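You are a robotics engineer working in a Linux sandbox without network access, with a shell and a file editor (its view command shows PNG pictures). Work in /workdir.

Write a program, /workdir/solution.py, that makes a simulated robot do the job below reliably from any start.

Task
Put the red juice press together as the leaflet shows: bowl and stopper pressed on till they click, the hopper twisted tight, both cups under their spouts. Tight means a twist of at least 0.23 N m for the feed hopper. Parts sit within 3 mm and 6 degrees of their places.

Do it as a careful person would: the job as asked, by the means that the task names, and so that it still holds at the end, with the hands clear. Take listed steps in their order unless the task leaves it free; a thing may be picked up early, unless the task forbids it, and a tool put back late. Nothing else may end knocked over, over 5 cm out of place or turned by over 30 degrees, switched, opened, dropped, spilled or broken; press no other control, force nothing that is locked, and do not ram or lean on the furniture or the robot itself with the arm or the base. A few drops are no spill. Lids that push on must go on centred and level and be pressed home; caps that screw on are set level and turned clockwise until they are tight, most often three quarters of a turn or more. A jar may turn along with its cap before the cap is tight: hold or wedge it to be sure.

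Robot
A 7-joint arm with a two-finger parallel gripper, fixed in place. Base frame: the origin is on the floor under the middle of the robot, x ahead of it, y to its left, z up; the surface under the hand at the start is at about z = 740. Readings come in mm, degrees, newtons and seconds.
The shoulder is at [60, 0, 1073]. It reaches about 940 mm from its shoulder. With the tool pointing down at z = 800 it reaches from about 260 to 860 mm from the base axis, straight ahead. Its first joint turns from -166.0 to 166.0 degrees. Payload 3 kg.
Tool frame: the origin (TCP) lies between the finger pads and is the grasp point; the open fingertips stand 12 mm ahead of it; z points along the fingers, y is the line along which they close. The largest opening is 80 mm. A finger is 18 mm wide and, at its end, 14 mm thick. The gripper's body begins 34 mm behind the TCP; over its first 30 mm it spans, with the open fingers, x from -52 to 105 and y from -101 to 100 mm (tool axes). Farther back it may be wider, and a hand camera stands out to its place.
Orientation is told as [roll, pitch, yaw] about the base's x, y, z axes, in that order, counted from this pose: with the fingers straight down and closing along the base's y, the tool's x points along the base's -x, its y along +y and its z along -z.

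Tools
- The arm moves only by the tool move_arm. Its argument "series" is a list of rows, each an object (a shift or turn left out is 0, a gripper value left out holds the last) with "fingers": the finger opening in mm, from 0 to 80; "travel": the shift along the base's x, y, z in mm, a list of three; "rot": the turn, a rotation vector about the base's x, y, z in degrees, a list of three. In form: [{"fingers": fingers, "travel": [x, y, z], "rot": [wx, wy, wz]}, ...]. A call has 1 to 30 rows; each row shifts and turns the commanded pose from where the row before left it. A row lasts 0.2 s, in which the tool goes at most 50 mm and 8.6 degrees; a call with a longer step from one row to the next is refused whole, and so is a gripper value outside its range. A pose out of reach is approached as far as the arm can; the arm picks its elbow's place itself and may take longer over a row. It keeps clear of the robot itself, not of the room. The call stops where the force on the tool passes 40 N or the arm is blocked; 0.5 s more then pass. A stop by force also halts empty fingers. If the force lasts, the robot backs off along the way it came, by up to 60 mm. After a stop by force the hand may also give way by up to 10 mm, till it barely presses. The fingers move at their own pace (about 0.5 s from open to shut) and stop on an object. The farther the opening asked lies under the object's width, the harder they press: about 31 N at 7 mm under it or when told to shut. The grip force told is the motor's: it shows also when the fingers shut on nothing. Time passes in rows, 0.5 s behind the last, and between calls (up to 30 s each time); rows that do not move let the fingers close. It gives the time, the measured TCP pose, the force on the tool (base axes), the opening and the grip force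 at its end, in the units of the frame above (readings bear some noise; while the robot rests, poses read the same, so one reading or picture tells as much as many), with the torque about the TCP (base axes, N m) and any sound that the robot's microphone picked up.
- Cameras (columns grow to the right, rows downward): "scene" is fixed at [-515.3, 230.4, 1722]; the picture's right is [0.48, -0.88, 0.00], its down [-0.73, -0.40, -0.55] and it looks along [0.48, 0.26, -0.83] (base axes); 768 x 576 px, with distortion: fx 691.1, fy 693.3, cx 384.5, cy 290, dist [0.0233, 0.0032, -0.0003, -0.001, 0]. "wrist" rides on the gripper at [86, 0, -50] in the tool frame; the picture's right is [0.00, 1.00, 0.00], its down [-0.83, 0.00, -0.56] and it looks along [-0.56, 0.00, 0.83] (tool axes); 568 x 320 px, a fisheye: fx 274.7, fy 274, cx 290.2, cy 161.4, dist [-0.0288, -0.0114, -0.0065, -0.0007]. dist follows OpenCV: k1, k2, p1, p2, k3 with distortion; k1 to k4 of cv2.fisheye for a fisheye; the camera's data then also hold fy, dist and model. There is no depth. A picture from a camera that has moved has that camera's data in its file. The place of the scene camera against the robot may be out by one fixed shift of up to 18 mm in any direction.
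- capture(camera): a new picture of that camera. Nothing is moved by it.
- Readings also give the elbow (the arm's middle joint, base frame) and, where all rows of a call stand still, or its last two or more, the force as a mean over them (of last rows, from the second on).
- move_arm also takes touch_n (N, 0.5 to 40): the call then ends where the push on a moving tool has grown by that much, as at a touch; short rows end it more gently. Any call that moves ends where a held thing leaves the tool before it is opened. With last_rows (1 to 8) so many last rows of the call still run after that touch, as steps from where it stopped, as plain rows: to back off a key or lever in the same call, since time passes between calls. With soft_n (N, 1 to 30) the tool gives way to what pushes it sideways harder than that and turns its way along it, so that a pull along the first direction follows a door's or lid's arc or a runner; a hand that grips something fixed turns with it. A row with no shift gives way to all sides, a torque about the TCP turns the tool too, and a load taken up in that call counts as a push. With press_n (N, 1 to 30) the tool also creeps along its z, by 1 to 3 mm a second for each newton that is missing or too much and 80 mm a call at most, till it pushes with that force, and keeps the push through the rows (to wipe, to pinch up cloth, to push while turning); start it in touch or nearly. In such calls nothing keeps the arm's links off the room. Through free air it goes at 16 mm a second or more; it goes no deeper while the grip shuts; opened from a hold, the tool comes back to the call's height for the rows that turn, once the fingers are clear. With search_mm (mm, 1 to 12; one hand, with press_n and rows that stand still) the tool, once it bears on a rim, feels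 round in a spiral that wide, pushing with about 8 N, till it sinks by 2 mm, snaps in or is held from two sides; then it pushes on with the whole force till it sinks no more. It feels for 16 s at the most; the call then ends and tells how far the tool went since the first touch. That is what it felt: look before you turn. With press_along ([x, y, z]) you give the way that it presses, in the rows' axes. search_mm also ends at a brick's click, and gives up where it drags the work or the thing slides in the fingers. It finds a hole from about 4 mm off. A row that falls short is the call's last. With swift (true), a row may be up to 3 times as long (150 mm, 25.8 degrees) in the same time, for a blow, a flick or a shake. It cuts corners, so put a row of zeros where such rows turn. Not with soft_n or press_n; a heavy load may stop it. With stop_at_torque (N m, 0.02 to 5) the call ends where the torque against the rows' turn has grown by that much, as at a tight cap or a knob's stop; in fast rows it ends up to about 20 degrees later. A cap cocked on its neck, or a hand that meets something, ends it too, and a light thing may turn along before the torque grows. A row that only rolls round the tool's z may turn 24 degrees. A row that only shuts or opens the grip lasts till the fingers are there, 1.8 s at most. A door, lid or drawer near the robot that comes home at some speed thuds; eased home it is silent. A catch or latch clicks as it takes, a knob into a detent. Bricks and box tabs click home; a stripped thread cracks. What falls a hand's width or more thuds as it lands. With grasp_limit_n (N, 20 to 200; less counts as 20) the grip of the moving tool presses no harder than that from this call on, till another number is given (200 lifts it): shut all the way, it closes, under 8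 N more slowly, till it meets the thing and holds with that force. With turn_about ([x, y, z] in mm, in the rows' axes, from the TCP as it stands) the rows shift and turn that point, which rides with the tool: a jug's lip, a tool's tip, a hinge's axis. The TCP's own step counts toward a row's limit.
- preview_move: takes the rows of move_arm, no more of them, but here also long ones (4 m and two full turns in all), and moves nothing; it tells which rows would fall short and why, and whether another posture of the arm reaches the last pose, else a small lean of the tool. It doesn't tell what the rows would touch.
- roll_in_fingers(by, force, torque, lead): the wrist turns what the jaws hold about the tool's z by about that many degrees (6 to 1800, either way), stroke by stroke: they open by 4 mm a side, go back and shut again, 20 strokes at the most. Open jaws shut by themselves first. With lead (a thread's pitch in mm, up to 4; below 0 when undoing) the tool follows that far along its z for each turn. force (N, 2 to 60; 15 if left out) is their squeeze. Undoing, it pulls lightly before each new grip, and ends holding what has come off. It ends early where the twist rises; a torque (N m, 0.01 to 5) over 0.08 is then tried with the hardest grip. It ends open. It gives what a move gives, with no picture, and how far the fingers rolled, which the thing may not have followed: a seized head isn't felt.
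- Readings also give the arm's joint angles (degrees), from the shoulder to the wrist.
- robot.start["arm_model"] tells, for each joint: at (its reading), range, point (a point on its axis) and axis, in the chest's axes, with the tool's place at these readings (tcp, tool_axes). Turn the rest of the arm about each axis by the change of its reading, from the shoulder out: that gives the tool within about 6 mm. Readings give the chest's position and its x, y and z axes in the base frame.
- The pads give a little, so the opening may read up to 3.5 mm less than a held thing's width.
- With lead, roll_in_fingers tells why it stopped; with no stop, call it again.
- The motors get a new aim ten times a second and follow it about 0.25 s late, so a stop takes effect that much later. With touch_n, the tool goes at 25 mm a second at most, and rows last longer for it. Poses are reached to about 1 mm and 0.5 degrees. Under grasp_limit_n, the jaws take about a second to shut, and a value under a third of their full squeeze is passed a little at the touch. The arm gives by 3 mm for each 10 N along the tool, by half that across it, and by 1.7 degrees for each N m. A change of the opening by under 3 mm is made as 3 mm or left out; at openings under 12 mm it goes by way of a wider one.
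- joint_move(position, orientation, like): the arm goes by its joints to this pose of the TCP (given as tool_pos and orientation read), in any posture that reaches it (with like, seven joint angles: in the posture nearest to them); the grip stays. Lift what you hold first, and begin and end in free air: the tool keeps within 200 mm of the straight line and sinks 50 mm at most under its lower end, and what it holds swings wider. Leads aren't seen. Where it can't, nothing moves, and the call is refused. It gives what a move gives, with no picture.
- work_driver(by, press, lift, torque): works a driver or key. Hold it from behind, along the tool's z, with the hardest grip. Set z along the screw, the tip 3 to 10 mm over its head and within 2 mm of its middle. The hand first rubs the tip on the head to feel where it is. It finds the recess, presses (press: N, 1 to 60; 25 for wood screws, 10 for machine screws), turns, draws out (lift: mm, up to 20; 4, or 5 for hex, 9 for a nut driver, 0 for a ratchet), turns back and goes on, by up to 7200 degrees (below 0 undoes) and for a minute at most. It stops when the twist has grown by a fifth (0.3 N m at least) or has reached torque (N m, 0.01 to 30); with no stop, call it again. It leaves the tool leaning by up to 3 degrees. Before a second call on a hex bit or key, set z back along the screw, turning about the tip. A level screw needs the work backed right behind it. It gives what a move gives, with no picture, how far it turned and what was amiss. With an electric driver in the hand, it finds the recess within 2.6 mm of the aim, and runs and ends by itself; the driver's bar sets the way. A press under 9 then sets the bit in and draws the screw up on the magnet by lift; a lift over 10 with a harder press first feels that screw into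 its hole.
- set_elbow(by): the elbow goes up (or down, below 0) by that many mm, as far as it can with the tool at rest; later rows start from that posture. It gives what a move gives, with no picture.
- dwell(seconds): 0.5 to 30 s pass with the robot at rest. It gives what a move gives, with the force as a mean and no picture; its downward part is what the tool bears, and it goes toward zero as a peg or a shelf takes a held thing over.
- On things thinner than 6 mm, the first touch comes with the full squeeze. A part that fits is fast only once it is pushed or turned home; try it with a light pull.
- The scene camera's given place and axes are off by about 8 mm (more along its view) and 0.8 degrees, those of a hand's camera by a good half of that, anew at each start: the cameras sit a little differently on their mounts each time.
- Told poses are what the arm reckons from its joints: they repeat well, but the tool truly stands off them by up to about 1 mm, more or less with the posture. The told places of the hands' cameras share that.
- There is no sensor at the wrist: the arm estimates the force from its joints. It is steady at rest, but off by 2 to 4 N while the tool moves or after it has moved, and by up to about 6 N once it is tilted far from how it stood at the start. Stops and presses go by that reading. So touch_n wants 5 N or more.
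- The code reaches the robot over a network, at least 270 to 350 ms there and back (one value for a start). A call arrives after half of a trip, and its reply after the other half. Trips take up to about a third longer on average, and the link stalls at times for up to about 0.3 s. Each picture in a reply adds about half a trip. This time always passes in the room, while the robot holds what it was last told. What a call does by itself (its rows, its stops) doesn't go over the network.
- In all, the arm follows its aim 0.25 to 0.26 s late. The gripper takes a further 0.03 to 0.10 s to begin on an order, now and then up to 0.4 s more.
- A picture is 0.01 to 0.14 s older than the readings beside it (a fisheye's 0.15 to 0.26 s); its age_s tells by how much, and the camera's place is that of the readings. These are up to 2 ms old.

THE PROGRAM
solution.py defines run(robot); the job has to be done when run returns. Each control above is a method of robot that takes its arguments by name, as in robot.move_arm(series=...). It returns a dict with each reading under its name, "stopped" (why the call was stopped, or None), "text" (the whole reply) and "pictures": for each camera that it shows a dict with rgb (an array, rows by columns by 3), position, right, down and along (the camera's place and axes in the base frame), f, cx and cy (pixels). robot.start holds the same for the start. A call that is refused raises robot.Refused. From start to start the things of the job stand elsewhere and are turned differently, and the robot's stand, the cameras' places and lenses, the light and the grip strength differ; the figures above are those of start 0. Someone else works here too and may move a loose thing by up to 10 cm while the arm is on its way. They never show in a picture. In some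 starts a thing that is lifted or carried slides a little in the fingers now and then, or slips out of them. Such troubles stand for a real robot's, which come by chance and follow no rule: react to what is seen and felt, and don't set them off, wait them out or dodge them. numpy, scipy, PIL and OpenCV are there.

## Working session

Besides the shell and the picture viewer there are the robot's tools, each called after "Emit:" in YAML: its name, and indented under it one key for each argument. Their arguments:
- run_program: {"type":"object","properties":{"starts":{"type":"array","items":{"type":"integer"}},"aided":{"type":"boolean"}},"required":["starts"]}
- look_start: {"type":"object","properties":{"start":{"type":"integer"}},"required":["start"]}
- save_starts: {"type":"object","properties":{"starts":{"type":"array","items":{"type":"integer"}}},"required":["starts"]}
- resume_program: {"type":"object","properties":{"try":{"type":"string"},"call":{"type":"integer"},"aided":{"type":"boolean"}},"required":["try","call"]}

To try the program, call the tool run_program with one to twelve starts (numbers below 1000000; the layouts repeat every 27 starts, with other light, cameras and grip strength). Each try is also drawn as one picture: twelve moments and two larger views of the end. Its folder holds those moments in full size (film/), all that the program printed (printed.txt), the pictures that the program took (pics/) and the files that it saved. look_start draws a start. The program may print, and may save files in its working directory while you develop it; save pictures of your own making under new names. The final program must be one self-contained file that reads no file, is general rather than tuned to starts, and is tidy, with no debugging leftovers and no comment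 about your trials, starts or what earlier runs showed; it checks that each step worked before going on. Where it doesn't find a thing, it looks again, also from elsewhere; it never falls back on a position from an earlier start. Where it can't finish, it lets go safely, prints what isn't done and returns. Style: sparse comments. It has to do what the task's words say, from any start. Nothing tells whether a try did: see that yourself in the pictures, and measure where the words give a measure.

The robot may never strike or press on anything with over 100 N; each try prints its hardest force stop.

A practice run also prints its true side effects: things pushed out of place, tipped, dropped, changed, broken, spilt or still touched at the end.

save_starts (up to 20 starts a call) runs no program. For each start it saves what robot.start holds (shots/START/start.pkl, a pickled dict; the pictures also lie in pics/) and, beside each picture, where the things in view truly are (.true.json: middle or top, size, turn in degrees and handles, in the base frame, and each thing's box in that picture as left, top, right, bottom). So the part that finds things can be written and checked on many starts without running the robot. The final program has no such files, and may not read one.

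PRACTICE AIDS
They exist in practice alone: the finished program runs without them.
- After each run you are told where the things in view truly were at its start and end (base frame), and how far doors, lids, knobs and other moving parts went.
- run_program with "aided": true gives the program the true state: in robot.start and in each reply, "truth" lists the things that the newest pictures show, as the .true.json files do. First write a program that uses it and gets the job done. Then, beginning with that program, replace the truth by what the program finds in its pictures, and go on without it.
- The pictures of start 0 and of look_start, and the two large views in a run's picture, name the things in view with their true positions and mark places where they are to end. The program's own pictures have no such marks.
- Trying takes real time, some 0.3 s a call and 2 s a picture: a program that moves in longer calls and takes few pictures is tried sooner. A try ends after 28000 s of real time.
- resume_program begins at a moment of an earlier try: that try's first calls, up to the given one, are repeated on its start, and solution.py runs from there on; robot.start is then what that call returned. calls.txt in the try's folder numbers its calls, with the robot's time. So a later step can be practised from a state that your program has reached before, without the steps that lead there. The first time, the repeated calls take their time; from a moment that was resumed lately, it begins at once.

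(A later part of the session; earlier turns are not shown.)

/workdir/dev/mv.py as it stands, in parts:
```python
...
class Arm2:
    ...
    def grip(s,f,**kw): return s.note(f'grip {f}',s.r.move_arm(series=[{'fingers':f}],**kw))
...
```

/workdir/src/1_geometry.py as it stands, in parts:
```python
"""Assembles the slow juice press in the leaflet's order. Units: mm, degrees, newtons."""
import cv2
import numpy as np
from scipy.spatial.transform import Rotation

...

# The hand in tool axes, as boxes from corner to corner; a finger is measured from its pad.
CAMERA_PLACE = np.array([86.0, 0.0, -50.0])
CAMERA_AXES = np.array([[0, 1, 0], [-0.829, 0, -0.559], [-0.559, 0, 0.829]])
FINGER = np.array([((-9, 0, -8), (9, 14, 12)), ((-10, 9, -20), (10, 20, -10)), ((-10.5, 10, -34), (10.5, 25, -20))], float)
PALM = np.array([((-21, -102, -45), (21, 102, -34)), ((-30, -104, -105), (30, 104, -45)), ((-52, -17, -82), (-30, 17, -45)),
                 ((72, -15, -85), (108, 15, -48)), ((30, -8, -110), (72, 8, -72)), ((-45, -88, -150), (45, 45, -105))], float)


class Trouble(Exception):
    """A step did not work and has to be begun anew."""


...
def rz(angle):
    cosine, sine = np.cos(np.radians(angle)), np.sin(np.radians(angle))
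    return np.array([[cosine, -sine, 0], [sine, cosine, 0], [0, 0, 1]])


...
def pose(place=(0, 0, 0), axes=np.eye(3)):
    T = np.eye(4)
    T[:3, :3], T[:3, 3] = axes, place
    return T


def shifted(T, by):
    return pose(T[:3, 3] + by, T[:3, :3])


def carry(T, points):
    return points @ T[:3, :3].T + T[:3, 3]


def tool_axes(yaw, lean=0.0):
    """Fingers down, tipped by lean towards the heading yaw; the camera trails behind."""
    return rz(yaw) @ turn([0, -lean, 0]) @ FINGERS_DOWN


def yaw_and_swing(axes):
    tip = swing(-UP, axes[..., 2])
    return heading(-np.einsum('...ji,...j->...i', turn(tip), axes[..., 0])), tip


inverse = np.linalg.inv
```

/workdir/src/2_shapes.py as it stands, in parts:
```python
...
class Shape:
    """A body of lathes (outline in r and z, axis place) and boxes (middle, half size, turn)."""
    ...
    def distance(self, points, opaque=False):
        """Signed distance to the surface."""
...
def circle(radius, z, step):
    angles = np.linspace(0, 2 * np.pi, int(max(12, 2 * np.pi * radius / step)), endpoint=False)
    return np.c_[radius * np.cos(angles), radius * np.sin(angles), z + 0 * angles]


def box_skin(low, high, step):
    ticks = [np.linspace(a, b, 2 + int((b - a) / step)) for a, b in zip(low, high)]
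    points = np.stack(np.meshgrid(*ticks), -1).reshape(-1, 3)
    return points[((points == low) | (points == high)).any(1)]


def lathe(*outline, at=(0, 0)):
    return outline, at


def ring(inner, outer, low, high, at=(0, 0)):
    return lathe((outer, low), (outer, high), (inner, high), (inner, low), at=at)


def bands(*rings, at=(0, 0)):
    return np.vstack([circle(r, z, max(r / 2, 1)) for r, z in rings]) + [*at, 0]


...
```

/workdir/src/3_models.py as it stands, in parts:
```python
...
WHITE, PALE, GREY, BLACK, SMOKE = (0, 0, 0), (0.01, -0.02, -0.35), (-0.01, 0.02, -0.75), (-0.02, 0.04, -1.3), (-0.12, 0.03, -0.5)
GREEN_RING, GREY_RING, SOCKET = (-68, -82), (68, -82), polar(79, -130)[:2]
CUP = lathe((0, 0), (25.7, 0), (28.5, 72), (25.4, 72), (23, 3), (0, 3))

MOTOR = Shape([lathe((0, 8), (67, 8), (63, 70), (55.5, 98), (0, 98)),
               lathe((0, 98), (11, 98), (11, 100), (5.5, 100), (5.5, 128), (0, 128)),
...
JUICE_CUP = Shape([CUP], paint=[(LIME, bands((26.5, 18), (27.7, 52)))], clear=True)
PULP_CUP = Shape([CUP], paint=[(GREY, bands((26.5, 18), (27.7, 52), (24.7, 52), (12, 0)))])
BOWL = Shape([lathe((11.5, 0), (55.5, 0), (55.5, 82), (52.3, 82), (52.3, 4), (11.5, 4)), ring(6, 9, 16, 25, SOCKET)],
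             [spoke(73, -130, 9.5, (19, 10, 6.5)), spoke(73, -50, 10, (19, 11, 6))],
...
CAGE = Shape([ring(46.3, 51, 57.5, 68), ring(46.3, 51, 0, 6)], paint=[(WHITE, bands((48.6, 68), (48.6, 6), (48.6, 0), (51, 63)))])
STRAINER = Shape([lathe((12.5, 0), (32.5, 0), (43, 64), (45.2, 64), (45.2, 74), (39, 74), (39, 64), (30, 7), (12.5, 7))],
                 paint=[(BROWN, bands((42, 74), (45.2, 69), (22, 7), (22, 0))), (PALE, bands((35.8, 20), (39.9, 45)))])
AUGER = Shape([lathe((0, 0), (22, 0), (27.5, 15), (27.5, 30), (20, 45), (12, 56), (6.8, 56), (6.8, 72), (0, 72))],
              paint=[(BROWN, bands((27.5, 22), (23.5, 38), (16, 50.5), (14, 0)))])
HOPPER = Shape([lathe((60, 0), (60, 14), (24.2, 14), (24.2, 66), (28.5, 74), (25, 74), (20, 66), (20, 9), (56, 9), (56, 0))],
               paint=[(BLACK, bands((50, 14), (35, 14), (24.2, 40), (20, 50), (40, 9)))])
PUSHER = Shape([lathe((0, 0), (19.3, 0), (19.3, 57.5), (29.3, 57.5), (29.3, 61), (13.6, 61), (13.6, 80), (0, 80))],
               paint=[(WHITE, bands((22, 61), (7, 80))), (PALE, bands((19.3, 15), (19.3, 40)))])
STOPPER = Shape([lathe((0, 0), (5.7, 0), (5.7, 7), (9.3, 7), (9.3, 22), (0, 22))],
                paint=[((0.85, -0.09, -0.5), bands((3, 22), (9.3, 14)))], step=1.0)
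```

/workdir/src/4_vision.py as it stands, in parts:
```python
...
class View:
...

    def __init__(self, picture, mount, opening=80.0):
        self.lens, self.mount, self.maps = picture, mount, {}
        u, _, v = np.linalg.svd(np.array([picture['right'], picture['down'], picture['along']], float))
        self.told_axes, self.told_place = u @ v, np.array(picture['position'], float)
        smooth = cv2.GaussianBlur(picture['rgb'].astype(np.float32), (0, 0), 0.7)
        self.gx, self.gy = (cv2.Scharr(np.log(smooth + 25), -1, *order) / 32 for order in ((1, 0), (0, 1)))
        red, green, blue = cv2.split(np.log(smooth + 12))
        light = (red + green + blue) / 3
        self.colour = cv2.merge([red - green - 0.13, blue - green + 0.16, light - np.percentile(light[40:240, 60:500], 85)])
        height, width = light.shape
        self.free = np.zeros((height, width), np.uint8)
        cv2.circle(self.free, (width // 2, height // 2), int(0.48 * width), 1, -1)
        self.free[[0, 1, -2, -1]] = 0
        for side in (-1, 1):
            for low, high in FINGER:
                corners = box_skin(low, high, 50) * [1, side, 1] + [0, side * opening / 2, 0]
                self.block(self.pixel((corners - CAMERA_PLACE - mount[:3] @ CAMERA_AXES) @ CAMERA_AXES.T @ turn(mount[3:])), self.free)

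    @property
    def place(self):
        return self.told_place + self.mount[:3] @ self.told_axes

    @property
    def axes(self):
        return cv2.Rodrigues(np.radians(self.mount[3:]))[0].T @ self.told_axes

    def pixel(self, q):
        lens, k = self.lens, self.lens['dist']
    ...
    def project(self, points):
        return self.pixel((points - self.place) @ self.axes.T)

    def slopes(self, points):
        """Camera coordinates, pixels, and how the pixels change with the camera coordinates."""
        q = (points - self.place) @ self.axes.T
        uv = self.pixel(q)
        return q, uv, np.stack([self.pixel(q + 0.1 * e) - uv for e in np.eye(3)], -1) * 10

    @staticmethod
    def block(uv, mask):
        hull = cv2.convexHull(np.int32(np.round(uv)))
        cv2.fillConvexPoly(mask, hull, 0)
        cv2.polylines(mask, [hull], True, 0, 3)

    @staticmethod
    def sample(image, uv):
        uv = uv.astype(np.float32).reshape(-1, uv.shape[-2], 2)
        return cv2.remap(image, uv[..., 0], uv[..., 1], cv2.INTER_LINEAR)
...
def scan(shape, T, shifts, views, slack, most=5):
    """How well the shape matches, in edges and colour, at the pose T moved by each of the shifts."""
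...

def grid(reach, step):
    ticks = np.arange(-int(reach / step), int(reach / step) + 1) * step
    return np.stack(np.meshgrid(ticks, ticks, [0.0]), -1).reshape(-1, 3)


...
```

```bash
cd /workdir; python - <<'E'
s=open('src/1_geometry.py').read()
a=s.index('# The hand in tool axes'); b=s.index('class Trouble')
s=s[:a]+'''# The hand in tool axes, as boxes from corner to corner; a finger is measured from its pad.
CAMERA = np.array([[0, -0.8268, -0.5625, 86.2], [1, 0, 0, 0], [0, -0.5625, 0.8268, -49.3], [0, 0, 0, 1]])
FINGER = np.array([((-9, 0, -8), (9, 14, 12)), ((-10, 9, -20), (10, 20, -10)), ((-10.5, 10, -34), (10.5, 25, -20))], float)
PALM = np.array([((-21, -102, -45), (21, 102, -34)), ((-30, -104, -105), (30, 104, -45)), ((-52, -17, -105), (-30, 17, -45)),
                 ((72, -15, -105), (108, 15, -48)), ((30, -8, -110), (72, 8, -72)), ((-55, -88, -180), (55, 55, -105))], float)


'''+s[b:]
s=s.replace('''def carry(T, points):
    return points @ T[:3, :3].T + T[:3, 3]
''','''def carry(T, points):
    return points @ T[..., :3, :3].swapaxes(-1, -2) + (T[:3, 3] if T.ndim == 2 else T[:, None, :3, 3])


def backed(T, by):
    """The tool pose drawn back along its fingers."""
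    return T @ pose((0, 0, -by))


def turned(T, angle, about):
    """The pose turned round the upright through a point."""
    return pose(about, rz(angle)) @ pose(-about) @ T


def apart(a, b):
    return np.linalg.norm(a - b, axis=-1)
''')
open('src/1_geometry.py','w').write(s)

s=open('src/2_shapes.py').read()
s+='''

def finger_skin(box, opening, side, step):
    return (box_skin(*box, step) + [0, opening / 2, 0]) * [1, side, 1]


@lru_cache
def hand_skin(opening, step=5):
    fingers = [finger_skin(box, opening, side, step) for box in FINGER for side in (-1, 1)]
    return np.float32(np.vstack(fingers + [box_skin(*box, 3 * step) for box in PALM]))
'''
open('src/2_shapes.py','w').write(s)
s=open('src/1_geometry.py').read()
s=s.replace('import cv2\n','from functools import lru_cache\nfrom itertools import product\n\nimport cv2\n').replace('from scipy.spatial.transform','from scipy.spatial import ConvexHull\nfrom scipy.spatial.transform')
open('src/1_geometry.py','w').write(s)

s=open('src/4_vision.py').read()
s=s.replace('''    def __init__(self, picture, mount, opening=80.0):
        self.lens, self.mount, self.maps = picture, mount, {}
        u, _, v = np.linalg.svd(np.array([picture['right'], picture['down'], picture['along']], float))
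        self.told_axes, self.told_place = u @ v, np.array(picture['position'], float)
''','''    def __init__(self, picture, mount, tool, opening):
        self.lens, self.mount, self.opening, self.maps = picture, mount, opening, {}
        told = pose(picture['position'], np.array([picture['right'], picture['down'], picture['along']]).T)
        told = 0.6 * told + 0.4 * tool @ CAMERA
        u, _, v = np.linalg.svd(told[:3, :3].T)
        self.told_axes, self.told_place = u @ v, told[:3, 3]
        self.tool = pose(self.told_place, self.told_axes.T) @ inverse(CAMERA)
''')
a=s.index("        height, width = light.shape"); b=s.index("    @property\n    def place")
s=s[:a]+'''        self.mask_fingers()

    def mask_fingers(self):
        height, width = self.colour.shape[:2]
        self.free, self.maps = np.zeros((height, width), np.uint8), {}
        cv2.circle(self.free, (width // 2, height // 2), int(0.48 * width), 1, -1)
        self.free[[0, 1, -2, -1]] = 0
        for side, box in product((-1, 1), FINGER):
            self.mask(carry(self.tool, finger_skin(box, self.opening, side, 50)))

    def mask(self, points):
        hull = cv2.convexHull(np.int32(np.round(self.project(points))))
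        cv2.fillConvexPoly(self.free, hull, 0)
        cv2.polylines(self.free, [hull], True, 0, 3)
        self.maps = {}

'''+s[b:]
s=s.replace("self.lens, self.mount, self.opening, self.maps = picture, mount, opening, {}","self.lens, self.mount, self.opening = picture, mount, opening")
a=s.index("    @staticmethod\n    def block"); b=s.index("    @staticmethod\n    def sample")
s=s[:a]+s[b:]
s=s.replace('''def grid(reach, step):''','''def best_match(shape, poses, shifts, views, slack):
    scores = np.array([scan(shape, T, shifts, views, slack) for T in poses])
    which, where = np.unravel_index(scores.argmax(), scores.shape)
    return scores[which, where], shifted(poses[which], shifts[where])


def match(shape, T, views):
    return scan(shape, T, np.zeros((1, 3)), views, 2)[0]


def grid(reach, step):''')
s+='''

def red_spots(picture, height):
    """Where the larger red patches of a scene picture lie at that height, the largest first."""
    rgb = cv2.GaussianBlur(picture['rgb'].astype(np.float32), (0, 0), 1.5) + 8
    red = np.uint8((rgb[..., 0] > 2.3 * rgb[..., 1]) & (rgb[..., 0] > 45))
    _, _, stats, middles = cv2.connectedComponentsWithStats(red)
    K = np.array([[picture['f'], 0, picture['cx']], [0, picture['fy'], picture['cy']], [0, 0, 1]])
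    spots = []
    for i in 1 + np.argsort(-stats[1:, cv2.CC_STAT_AREA]):
        if stats[i, cv2.CC_STAT_AREA] > 100:
            x, y = cv2.undistortPoints(middles[i].reshape(1, 1, 2), K, np.array(picture['dist'])).ravel()
            ray = np.array([x, y, 1]) @ [picture['right'], picture['down'], picture['along']]
            spots.append(picture['position'] + ray * (height - picture['position'][2]) / ray[2])
    return spots
'''
open('src/4_vision.py','w').write(s)

s=open('src/3_models.py').read()
s=s.replace('''BOWL = Shape([lathe((11.5, 0), (55.5, 0), (55.5, 82), (52.3, 82), (52.3, 4), (11.5, 4)), ring(6, 9, 16, 25, SOCKET)],''','''PLAIN_BOWL = Shape([BOWL_WALL], paint=[(SMOKE, bands((55.5, 45), (55.5, 70)))], clear=True)
BOWL = Shape([BOWL_WALL, ring(6, 9, 16, 25, SOCKET)],''')
s=s.replace('''(23, 3), (0, 3))
''','''(23, 3), (0, 3))
BOWL_WALL = lathe((11.5, 0), (55.5, 0), (55.5, 82), (52.3, 82), (52.3, 4), (11.5, 4))
''')
open('src/3_models.py','w').write(s)
E
cat > src/6_parts.py <<'E'


# ---------------------------------------------------------------- the parts

class Grip:
    """A place on a part for the pads, which meet it so far ahead of the TCP. Inner grips spread the fingers."""

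    def __init__(self, height, width, cost=0.0, radius=0.0, ahead=0.0, inner=False, steepest=180):
        self.height, self.width, self.cost, self.radius, self.ahead = height, width, cost, radius, ahead
        self.inner, self.steepest = inner, steepest
        self.loose = width - 16 if inner else min(80, width + 16)
        self.tight = min(80, width + 9) if inner else 0

    def grasp(self, lean):
        return backed(pose((0, self.radius, self.height), tool_axes(0, lean)), self.ahead)

    def suits(self, shape, lean):
        T = self.grasp(lean)
        coming = min(shape.distance(carry(backed(T, by), hand_skin(self.loose, 3))).min() for by in (0, 8, 16, 28))
        hand = hand_skin(self.width, 3)
        return coming > 2 and shape.distance(carry(T, hand[hand[:, 2] < -9])).min() > 0


class Part:
    """The seat is its place on the motor; it comes into that from so far above. Rests are the tilts that it can lie at."""

    def __init__(self, name, shape, seat=(0, 0, 0), entry=0, grips=(), rests=(), plain=None):
        self.name, self.shape, self.seat, self.entry, self.grips, self.rests = name, shape, pose(seat), entry, grips, rests
        self.plain, self.is_round = plain or shape, plain is None
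        self.pose, self.seated = None, False

    @property
    def middle(self):
        return carry(self.pose, self.shape.middle)

    @cached_property
    def holds(self):
        leans = np.r_[-170:-50:10, -50:50:5, 50:181:10]
        return [(grip, lean) for grip in self.grips for lean in leans if abs(lean) <= grip.steepest and grip.suits(self.plain, lean)]


def wall_grips(height, radius, thickness, cost):
    return [Grip(height, thickness, cost, side * radius) for side in (-1, 1)]


def leaflet_steps():
    cup = [Grip(65, 56.4), Grip(58, 56, 1), Grip(36, 54.3, 3), Grip(10, 52.5, 4)]
    return [
        Part('juice cup', JUICE_CUP, (*GREEN_RING, 12), 7, cup, (88, 180)),
        Part('pulp cup', PULP_CUP, (*GREY_RING, 12), 7, cup, (88, 180)),
        Part('bowl', BOWL, (0, 0, 98), 30, [Grip(71, 75.8, ahead=6, inner=True, steepest=25), *wall_grips(74, 53.9, 3, 8),
                                            *wall_grips(41, 53.9, 3, 12)], (90, 180), PLAIN_BOWL),
        Part('wiper cage', CAGE, (0, 0, 103), 77, [Grip(60, 65.9, ahead=3, inner=True, steepest=25), *wall_grips(62, 48.6, 4, 8),
                                                  *wall_grips(4, 48.6, 4, 10)], (90, 180)),
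        Part('strainer', STRAINER, (0, 0, 103), 77, [Grip(69, 51, ahead=1, inner=True, steepest=25), *wall_grips(69, 42.1, 6, 8),
                                                    Grip(12, 69, 10, ahead=4), Grip(30, 75, 12, ahead=8)], (79, 180)),
        Part('auger', AUGER, (0, 0, 111), 69, [Grip(66, 13.5, ahead=3), Grip(22, 55, 6, ahead=4)], (70, 90, 116)),
        Part('hopper', HOPPER, (0, 0, 172), 10, [Grip(54, 48.3), Grip(69, 54, 6, ahead=3), *wall_grips(4, 58, 4, 10)], (118, 180)),
        Part('pusher', PUSHER, (0, 0, 188), 58, [Grip(74, 26.8, ahead=2), Grip(30, 38.6, 5), Grip(8, 38.6, 6)], (80, 130, 180)),
        Part('stopper', STOPPER, (*SOCKET, 117), 8, [Grip(17, 17.6, ahead=7.5), Grip(13, 17.6, 6, ahead=9)], (90, 180))]
E
sed -i 's/from functools import lru_cache/from functools import cached_property, lru_cache/' src/1_geometry.py
python - <<'E'
exec(open('/workdir/dev/lib.py').read())
for p in leaflet_steps():
    t0=time.time(); H=p.holds
    for g in p.grips:
        L=[int(l) for gg,l in H if gg is g]; print(p.name,g.height,g.radius,L)
    print(round(time.time()-t0,1))
print(len(hand_skin(50)))
E
```

```text
juice cup 65 0.0 [-100, -90, -80, -70, -60, -50, -45, -40, -35, -30, -25, -20, -15, -10, -5, 0, 5, 10, 15, 20, 25, 30, 35, 40, 45, 50, 60, 70, 80, 90, 100]
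juice cup 58 0.0 [-100, -90, -80, -70, -60, -50, -45, -40, -35, -30, -25, -20, -15, -10, -5, 0, 5, 10, 15, 20, 25, 30, 35, 40, 45, 50, 60, 70, 80, 90, 100]
juice cup 36 0.0 [-100, -90, 90, 100]
juice cup 10 0.0 [-170, -160, -150, -140, -130, -120, -110, -100, -90, -80, 80, 90, 100, 110, 120, 130, 140, 150, 160, 170, 180]
0.1
pulp cup 65 0.0 [-100, -90, -80, -70, -60, -50, -45, -40, -35, -30, -25, -20, -15, -10, -5, 0, 5, 10, 15, 20, 25, 30, 35, 40, 45, 50, 60, 70, 80, 90, 100]
pulp cup 58 0.0 [-100, -90, -80, -70, -60, -50, -45, -40, -35, -30, -25, -20, -15, -10, -5, 0, 5, 10, 15, 20, 25, 30, 35, 40, 45, 50, 60, 70, 80, 90, 100]
pulp cup 36 0.0 [-100, -90, 90, 100]
pulp cup 10 0.0 [-170, -160, -150, -140, -130, -120, -110, -100, -90, -80, 80, 90, 100, 110, 120, 130, 140, 150, 160, 170, 180]
0.1
bowl 71 0.0 [-10, -5, 0, 5, 10]
bowl 74 -53.9 [-40, -35, -30, -25, -20, -15, -10, -5, 0, 5, 10, 15, 20, 25, 30, 35, 40]
bowl 74 53.9 [-40, -35, -30, -25, -20, -15, -10, -5, 0, 5, 10, 15, 20, 25, 30, 35, 40]
bowl 41 -53.9 []
bowl 41 53.9 []
0.1
wiper cage 60 0.0 [-10, -5, 0, 5, 10]
wiper cage 62 -48.6 [-45, -40, -35, -30, -25, -20, -15, -10, -5, 0, 5, 10, 15, 20, 25, 30, 35, 40, 45]
wiper cage 62 48.6 [-45, -40, -35, -30, -25, -20, -15, -10, -5, 0, 5, 10, 15, 20, 25, 30, 35, 40, 45]
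wiper cage 4 -48.6 [-170, -160, -150, -140, 140, 150, 160, 170, 180]
wiper cage 4 48.6 [-170, -160, -150, -140, 140, 150, 160, 170, 180]
0.2
strainer 69 0.0 [-15, -10, -5, 0, 5, 10, 15]
strainer 69 -42.1 [-45, -40, -35, -30, -25, -20, -15, -10, -5, 0, 5, 10, 15, 20, 25, 30, 35, 40, 45]
strainer 69 42.1 [-45, -40, -35, -30, -25, -20, -15, -10, -5, 0, 5, 10, 15, 20, 25, 30, 35, 40, 45]
strainer 12 0.0 [-170, -160, -150, -140, -130, -120, -110, -100, 100, 110, 120, 130, 140, 150, 160, 170, 180]
strainer 30 0.0 []
0.1
auger 66 0.0 [-100, -90, -80, -70, -15, -10, -5, 0, 5, 10, 15, 70, 80, 90, 100]
auger 22 0.0 [-170, -160, -150, -140, -130, -120, -110, -100, -90, -80, -70, -60, -50, -45, -40, 40, 45, 50, 60, 70, 80, 90, 100, 110, 120, 130, 140, 150, 160, 170, 180]
0.1
hopper 54 0.0 [-70, -40, -30, -25, -20, -15, -10, -5, 0, 5, 10, 15, 20, 25, 30, 40, 70, 80, 90]
hopper 69 0.0 [-90, -80, -70, -60, -50, -45, -40, -35, -30, -25, -20, -15, -10, -5, 0, 5, 10, 15, 20, 25, 30, 35, 40, 45, 50, 60, 70, 80, 90, 100]
hopper 4 -58 []
hopper 4 58 []
0.1
pusher 74 0.0 [-90, -80, -5, 0, 5, 80, 90]
pusher 30 0.0 [-120, -110, -100, -90, 90, 100, 110, 120, 180]
pusher 8 0.0 [-170, -160, -150, -140, -130, -120, -110, -100, -90, -80, -70, 80, 90, 100, 110, 120, 130, 140, 150, 160, 170, 180]
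0.1
stopper 17 0.0 [-170, -160, -150, -140, -130, -120, -110, -100, -90, -80, -70, -60, -50, -45, -40, -35, -30, -25, -20, -15, -10, -5, 0, 5, 10, 15, 20, 25, 30, 35, 40, 45, 50, 60, 70, 80, 90, 100, 110, 120, 130, 140, 150, 160, 170, 180]
stopper 13 0.0 [-170, -160, -150, -140, -130, -120, -110, -100, -90, -80, -70, -60, -50, -45, -40, -35, -30, -25, -20, -15, -10, -5, 0, 5, 10, 15, 20, 25, 30, 35, 40, 45, 50, 60, 70, 80, 90, 100, 110, 120, 130, 140, 150, 160, 170, 180]
0.1
1550
```

```bash
cd /workdir; python - <<'E'
s=open('src/6_parts.py').read()
a=s.index('class Grip'); b=s.index('class Part')
s=s[:a]+'''class Grip:
    """A place on a part for the pads, which meet it so far ahead of the TCP. Inner grips spread the fingers."""

    def __init__(self, height, width, cost=0.0, radius=0.0, ahead=0.0, inner=False):
        self.height, self.width, self.cost, self.radius, self.ahead, self.inner = height, width, cost, radius, ahead, inner
        self.loose = width - 22 if inner else min(80, width + 20)
        self.tight = min(80, width + 9) if inner else 0

    def grasp(self, lean):
        return backed(pose((0, self.radius, self.height), tool_axes(0, lean)), self.ahead)

    def suits(self, shape, lean):
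        T = self.grasp(lean)
        coming = min(shape.distance(carry(backed(T, by), hand_skin(self.loose, 3))).min() for by in (0, 8, 16, 28))
        holding = shape.distance(carry(T, hand_skin(self.width + (-3.5 if self.inner else 3.5), 3))).min()
        return coming > 2 and holding > 0.2 and (abs(lean) <= 25 or not self.inner)


'''+s[b:]
s=s.replace("if abs(lean) <= grip.steepest and grip.suits","if grip.suits")
a=s.index('def wall_grips')
s=s[:a]+'''def wall_grips(height, radius, thickness, cost, ahead=3):
    return [Grip(height, thickness, cost, side * radius, ahead) for side in (-1, 1)]


def leaflet_steps():
    cup = [Grip(64, 56.4), Grip(36, 54.3, 3), Grip(10, 52.5, 4)]
    bowl = [Grip(71, 75.8, ahead=6, inner=True), Grip(73, 75.8, 1, ahead=7, inner=True), *wall_grips(75, 53.9, 3.2, 8)]
    cage = [Grip(61, 65.9, ahead=3, inner=True), Grip(62, 65.9, 1, ahead=5, inner=True),
            *wall_grips(63, 48.6, 4.7, 8), *wall_grips(3, 48.6, 4.7, 10)]
    strainer = [Grip(69, 51, ahead=1, inner=True), Grip(69, 51, 1, ahead=4, inner=True),
                *wall_grips(69, 42.1, 6.2, 8), Grip(12, 69, 10, ahead=4)]
    return [
        Part('juice cup', JUICE_CUP, (*GREEN_RING, 12), 7, cup, (88, 180)),
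        Part('pulp cup', PULP_CUP, (*GREY_RING, 12), 7, cup, (88, 180)),
        Part('bowl', BOWL, (0, 0, 98), 30, bowl, (90, 180), PLAIN_BOWL),
        Part('wiper cage', CAGE, (0, 0, 103), 77, cage, (90, 180)),
        Part('strainer', STRAINER, (0, 0, 103), 77, strainer, (79, 180)),
        Part('auger', AUGER, (0, 0, 111), 69, [Grip(66, 13.5, ahead=3), Grip(67, 13.5, 1, ahead=5), Grip(22, 55, 6, ahead=4)], (70, 90, 116)),
        Part('hopper', HOPPER, (0, 0, 172), 10, [Grip(54, 48.3), Grip(70, 55, 6, ahead=3)], (118,)),
        Part('pusher', PUSHER, (0, 0, 188), 58, [Grip(73, 26.8, ahead=3), Grip(74, 26.8, 1, ahead=6), Grip(30, 38.6, 5), Grip(8, 38.6, 6)], (80, 130, 180)),
        Part('stopper', STOPPER, (*SOCKET, 117), 8, [Grip(17, 17.6, ahead=7.5), Grip(13, 17.6, 6, ahead=9)], (90, 180))]
'''
open('src/6_parts.py','w').write(s)
E
python - <<'E'
exec(open('/workdir/dev/lib.py').read())
for p in leaflet_steps()[1:]:
    t0=time.time(); H=p.holds
    for g in p.grips:
        L=[int(l) for gg,l in H if gg is g and l>=0]; print(p.name,g.height,g.radius,L)
E
```

```text
pulp cup 64 0.0 [0, 5, 10, 15, 20, 25, 30, 35, 40, 45, 50, 60, 70, 80, 90, 100]
pulp cup 36 0.0 [90, 100]
pulp cup 10 0.0 [80, 90, 100, 110, 120, 130, 140, 150, 160, 170, 180]
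bowl 71 0.0 [0, 5, 10, 15, 20]
bowl 73 0.0 [0, 5, 10, 15, 20, 25]
bowl 75 -53.9 [0, 5, 10, 15, 20]
bowl 75 53.9 [0, 5, 10, 15, 20]
wiper cage 61 0.0 [0]
wiper cage 62 0.0 [0]
wiper cage 63 -48.6 [0, 5, 10, 15, 20, 25]
wiper cage 63 48.6 [0, 5, 10, 15, 20, 25]
wiper cage 3 -48.6 [150, 160, 170, 180]
wiper cage 3 48.6 [150, 160, 170, 180]
strainer 69 0.0 []
strainer 69 0.0 []
strainer 69 -42.1 []
strainer 69 42.1 []
strainer 12 0.0 [100, 160, 170, 180]
auger 66 0.0 [0, 5, 90]
auger 67 0.0 [0, 5, 10, 15, 20, 25, 30, 70, 80, 90, 100]
auger 22 0.0 [40, 45, 50, 60, 70, 80, 90, 100, 110, 120, 130, 140, 150, 160, 170, 180]
hopper 54 0.0 [0, 5, 10, 15, 20, 25, 30, 40, 70, 80, 90]
hopper 70 0.0 [0, 5, 10, 15, 20, 25, 30, 35, 40, 45, 50, 60, 70, 80, 100]
pusher 73 0.0 [0, 5, 90]
pusher 74 0.0 [0, 5, 10, 15, 20, 25, 30, 35, 40, 45, 50, 60, 70, 80, 90]
pusher 30 0.0 [90, 100, 110, 120, 180]
pusher 8 0.0 [80, 90, 100, 110, 120, 130, 140, 150, 160, 170, 180]
stopper 17 0.0 [0, 5, 10, 15, 20, 25, 30, 35, 40, 45, 50, 60, 70, 80, 90, 100, 110, 120, 130, 140, 150, 160, 170, 180]
stopper 13 0.0 [0, 5, 10, 15, 20, 25, 30, 35, 40, 45, 50, 60, 70, 80, 90, 100, 110, 120, 130, 140, 150, 160, 170, 180]
```

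```bash
cd /workdir; python - <<'E'
s=open('src/6_parts.py').read()
s=s.replace("hand_skin(self.width + (-3.5 if self.inner else 3.5), 3))).min()","hand_skin(self.width + (-9 if self.inner else 7), 3))).min()").replace("holding > 0.2","holding > 0")
s=s.replace("Grip(66, 13.5, ahead=3), Grip(67, 13.5, 1, ahead=5)","Grip(66, 13.5, ahead=4), Grip(67, 13.5, 1, ahead=6)").replace("Grip(73, 26.8, ahead=3), Grip(74, 26.8, 1, ahead=6)","Grip(73, 26.8, ahead=4), Grip(74, 26.8, 1, ahead=6)")
open('src/6_parts.py','w').write(s)
E
python - <<'E'
exec(open('/workdir/dev/lib.py').read())
for p in leaflet_steps()[2:8]:
    t0=time.time(); H=p.holds
    for g in p.grips:
        L=[int(l) for gg,l in H if gg is g and l>=0]; print(p.name,g.height,g.radius,L)
E
```

```text
bowl 71 0.0 [0, 5, 10, 15, 20]
bowl 73 0.0 [0, 5, 10, 15, 20, 25]
bowl 75 -53.9 [0, 5, 10, 15, 20, 25, 30, 35, 40, 45]
bowl 75 53.9 [0, 5, 10, 15, 20, 25, 30, 35, 40, 45]
wiper cage 61 0.0 [0, 5, 10, 15, 20]
wiper cage 62 0.0 [0, 5, 10, 15, 20, 25]
wiper cage 63 -48.6 [0, 5, 10, 15, 20, 25, 30, 35, 40, 45, 50]
wiper cage 63 48.6 [0, 5, 10, 15, 20, 25, 30, 35, 40, 45, 50]
wiper cage 3 -48.6 [130, 140, 150, 160, 170, 180]
wiper cage 3 48.6 [130, 140, 150, 160, 170, 180]
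strainer 69 0.0 [0, 5, 10, 15, 20, 25]
strainer 69 0.0 [0, 5, 10, 15, 20, 25]
strainer 69 -42.1 [0, 5, 10, 15, 20, 25, 30, 35, 40, 45, 50]
strainer 69 42.1 [0, 5, 10, 15, 20, 25, 30, 35, 40, 45, 50]
strainer 12 0.0 [100, 110, 120, 130, 140, 150, 160, 170, 180]
auger 66 0.0 [0, 5, 10, 15, 90]
auger 67 0.0 [0, 5, 10, 15, 20, 25, 30, 35, 40, 45, 50, 60, 70, 80, 90, 100]
auger 22 0.0 [40, 45, 50, 60, 70, 80, 90, 100, 110, 120, 130, 140, 150, 160, 170, 180]
hopper 54 0.0 [0, 5, 10, 15, 20, 25, 30, 40, 70, 80, 90]
hopper 70 0.0 [0, 5, 10, 15, 20, 25, 30, 35, 40, 45, 50, 60, 70, 80, 100]
pusher 73 0.0 [0, 5, 10, 90]
pusher 74 0.0 [0, 5, 10, 15, 20, 25, 30, 35, 40, 45, 50, 60, 70, 80, 90]
pusher 30 0.0 [90, 100, 110, 120, 180]
pusher 8 0.0 [80, 90, 100, 110, 120, 130, 140, 150, 160, 170, 180]
```

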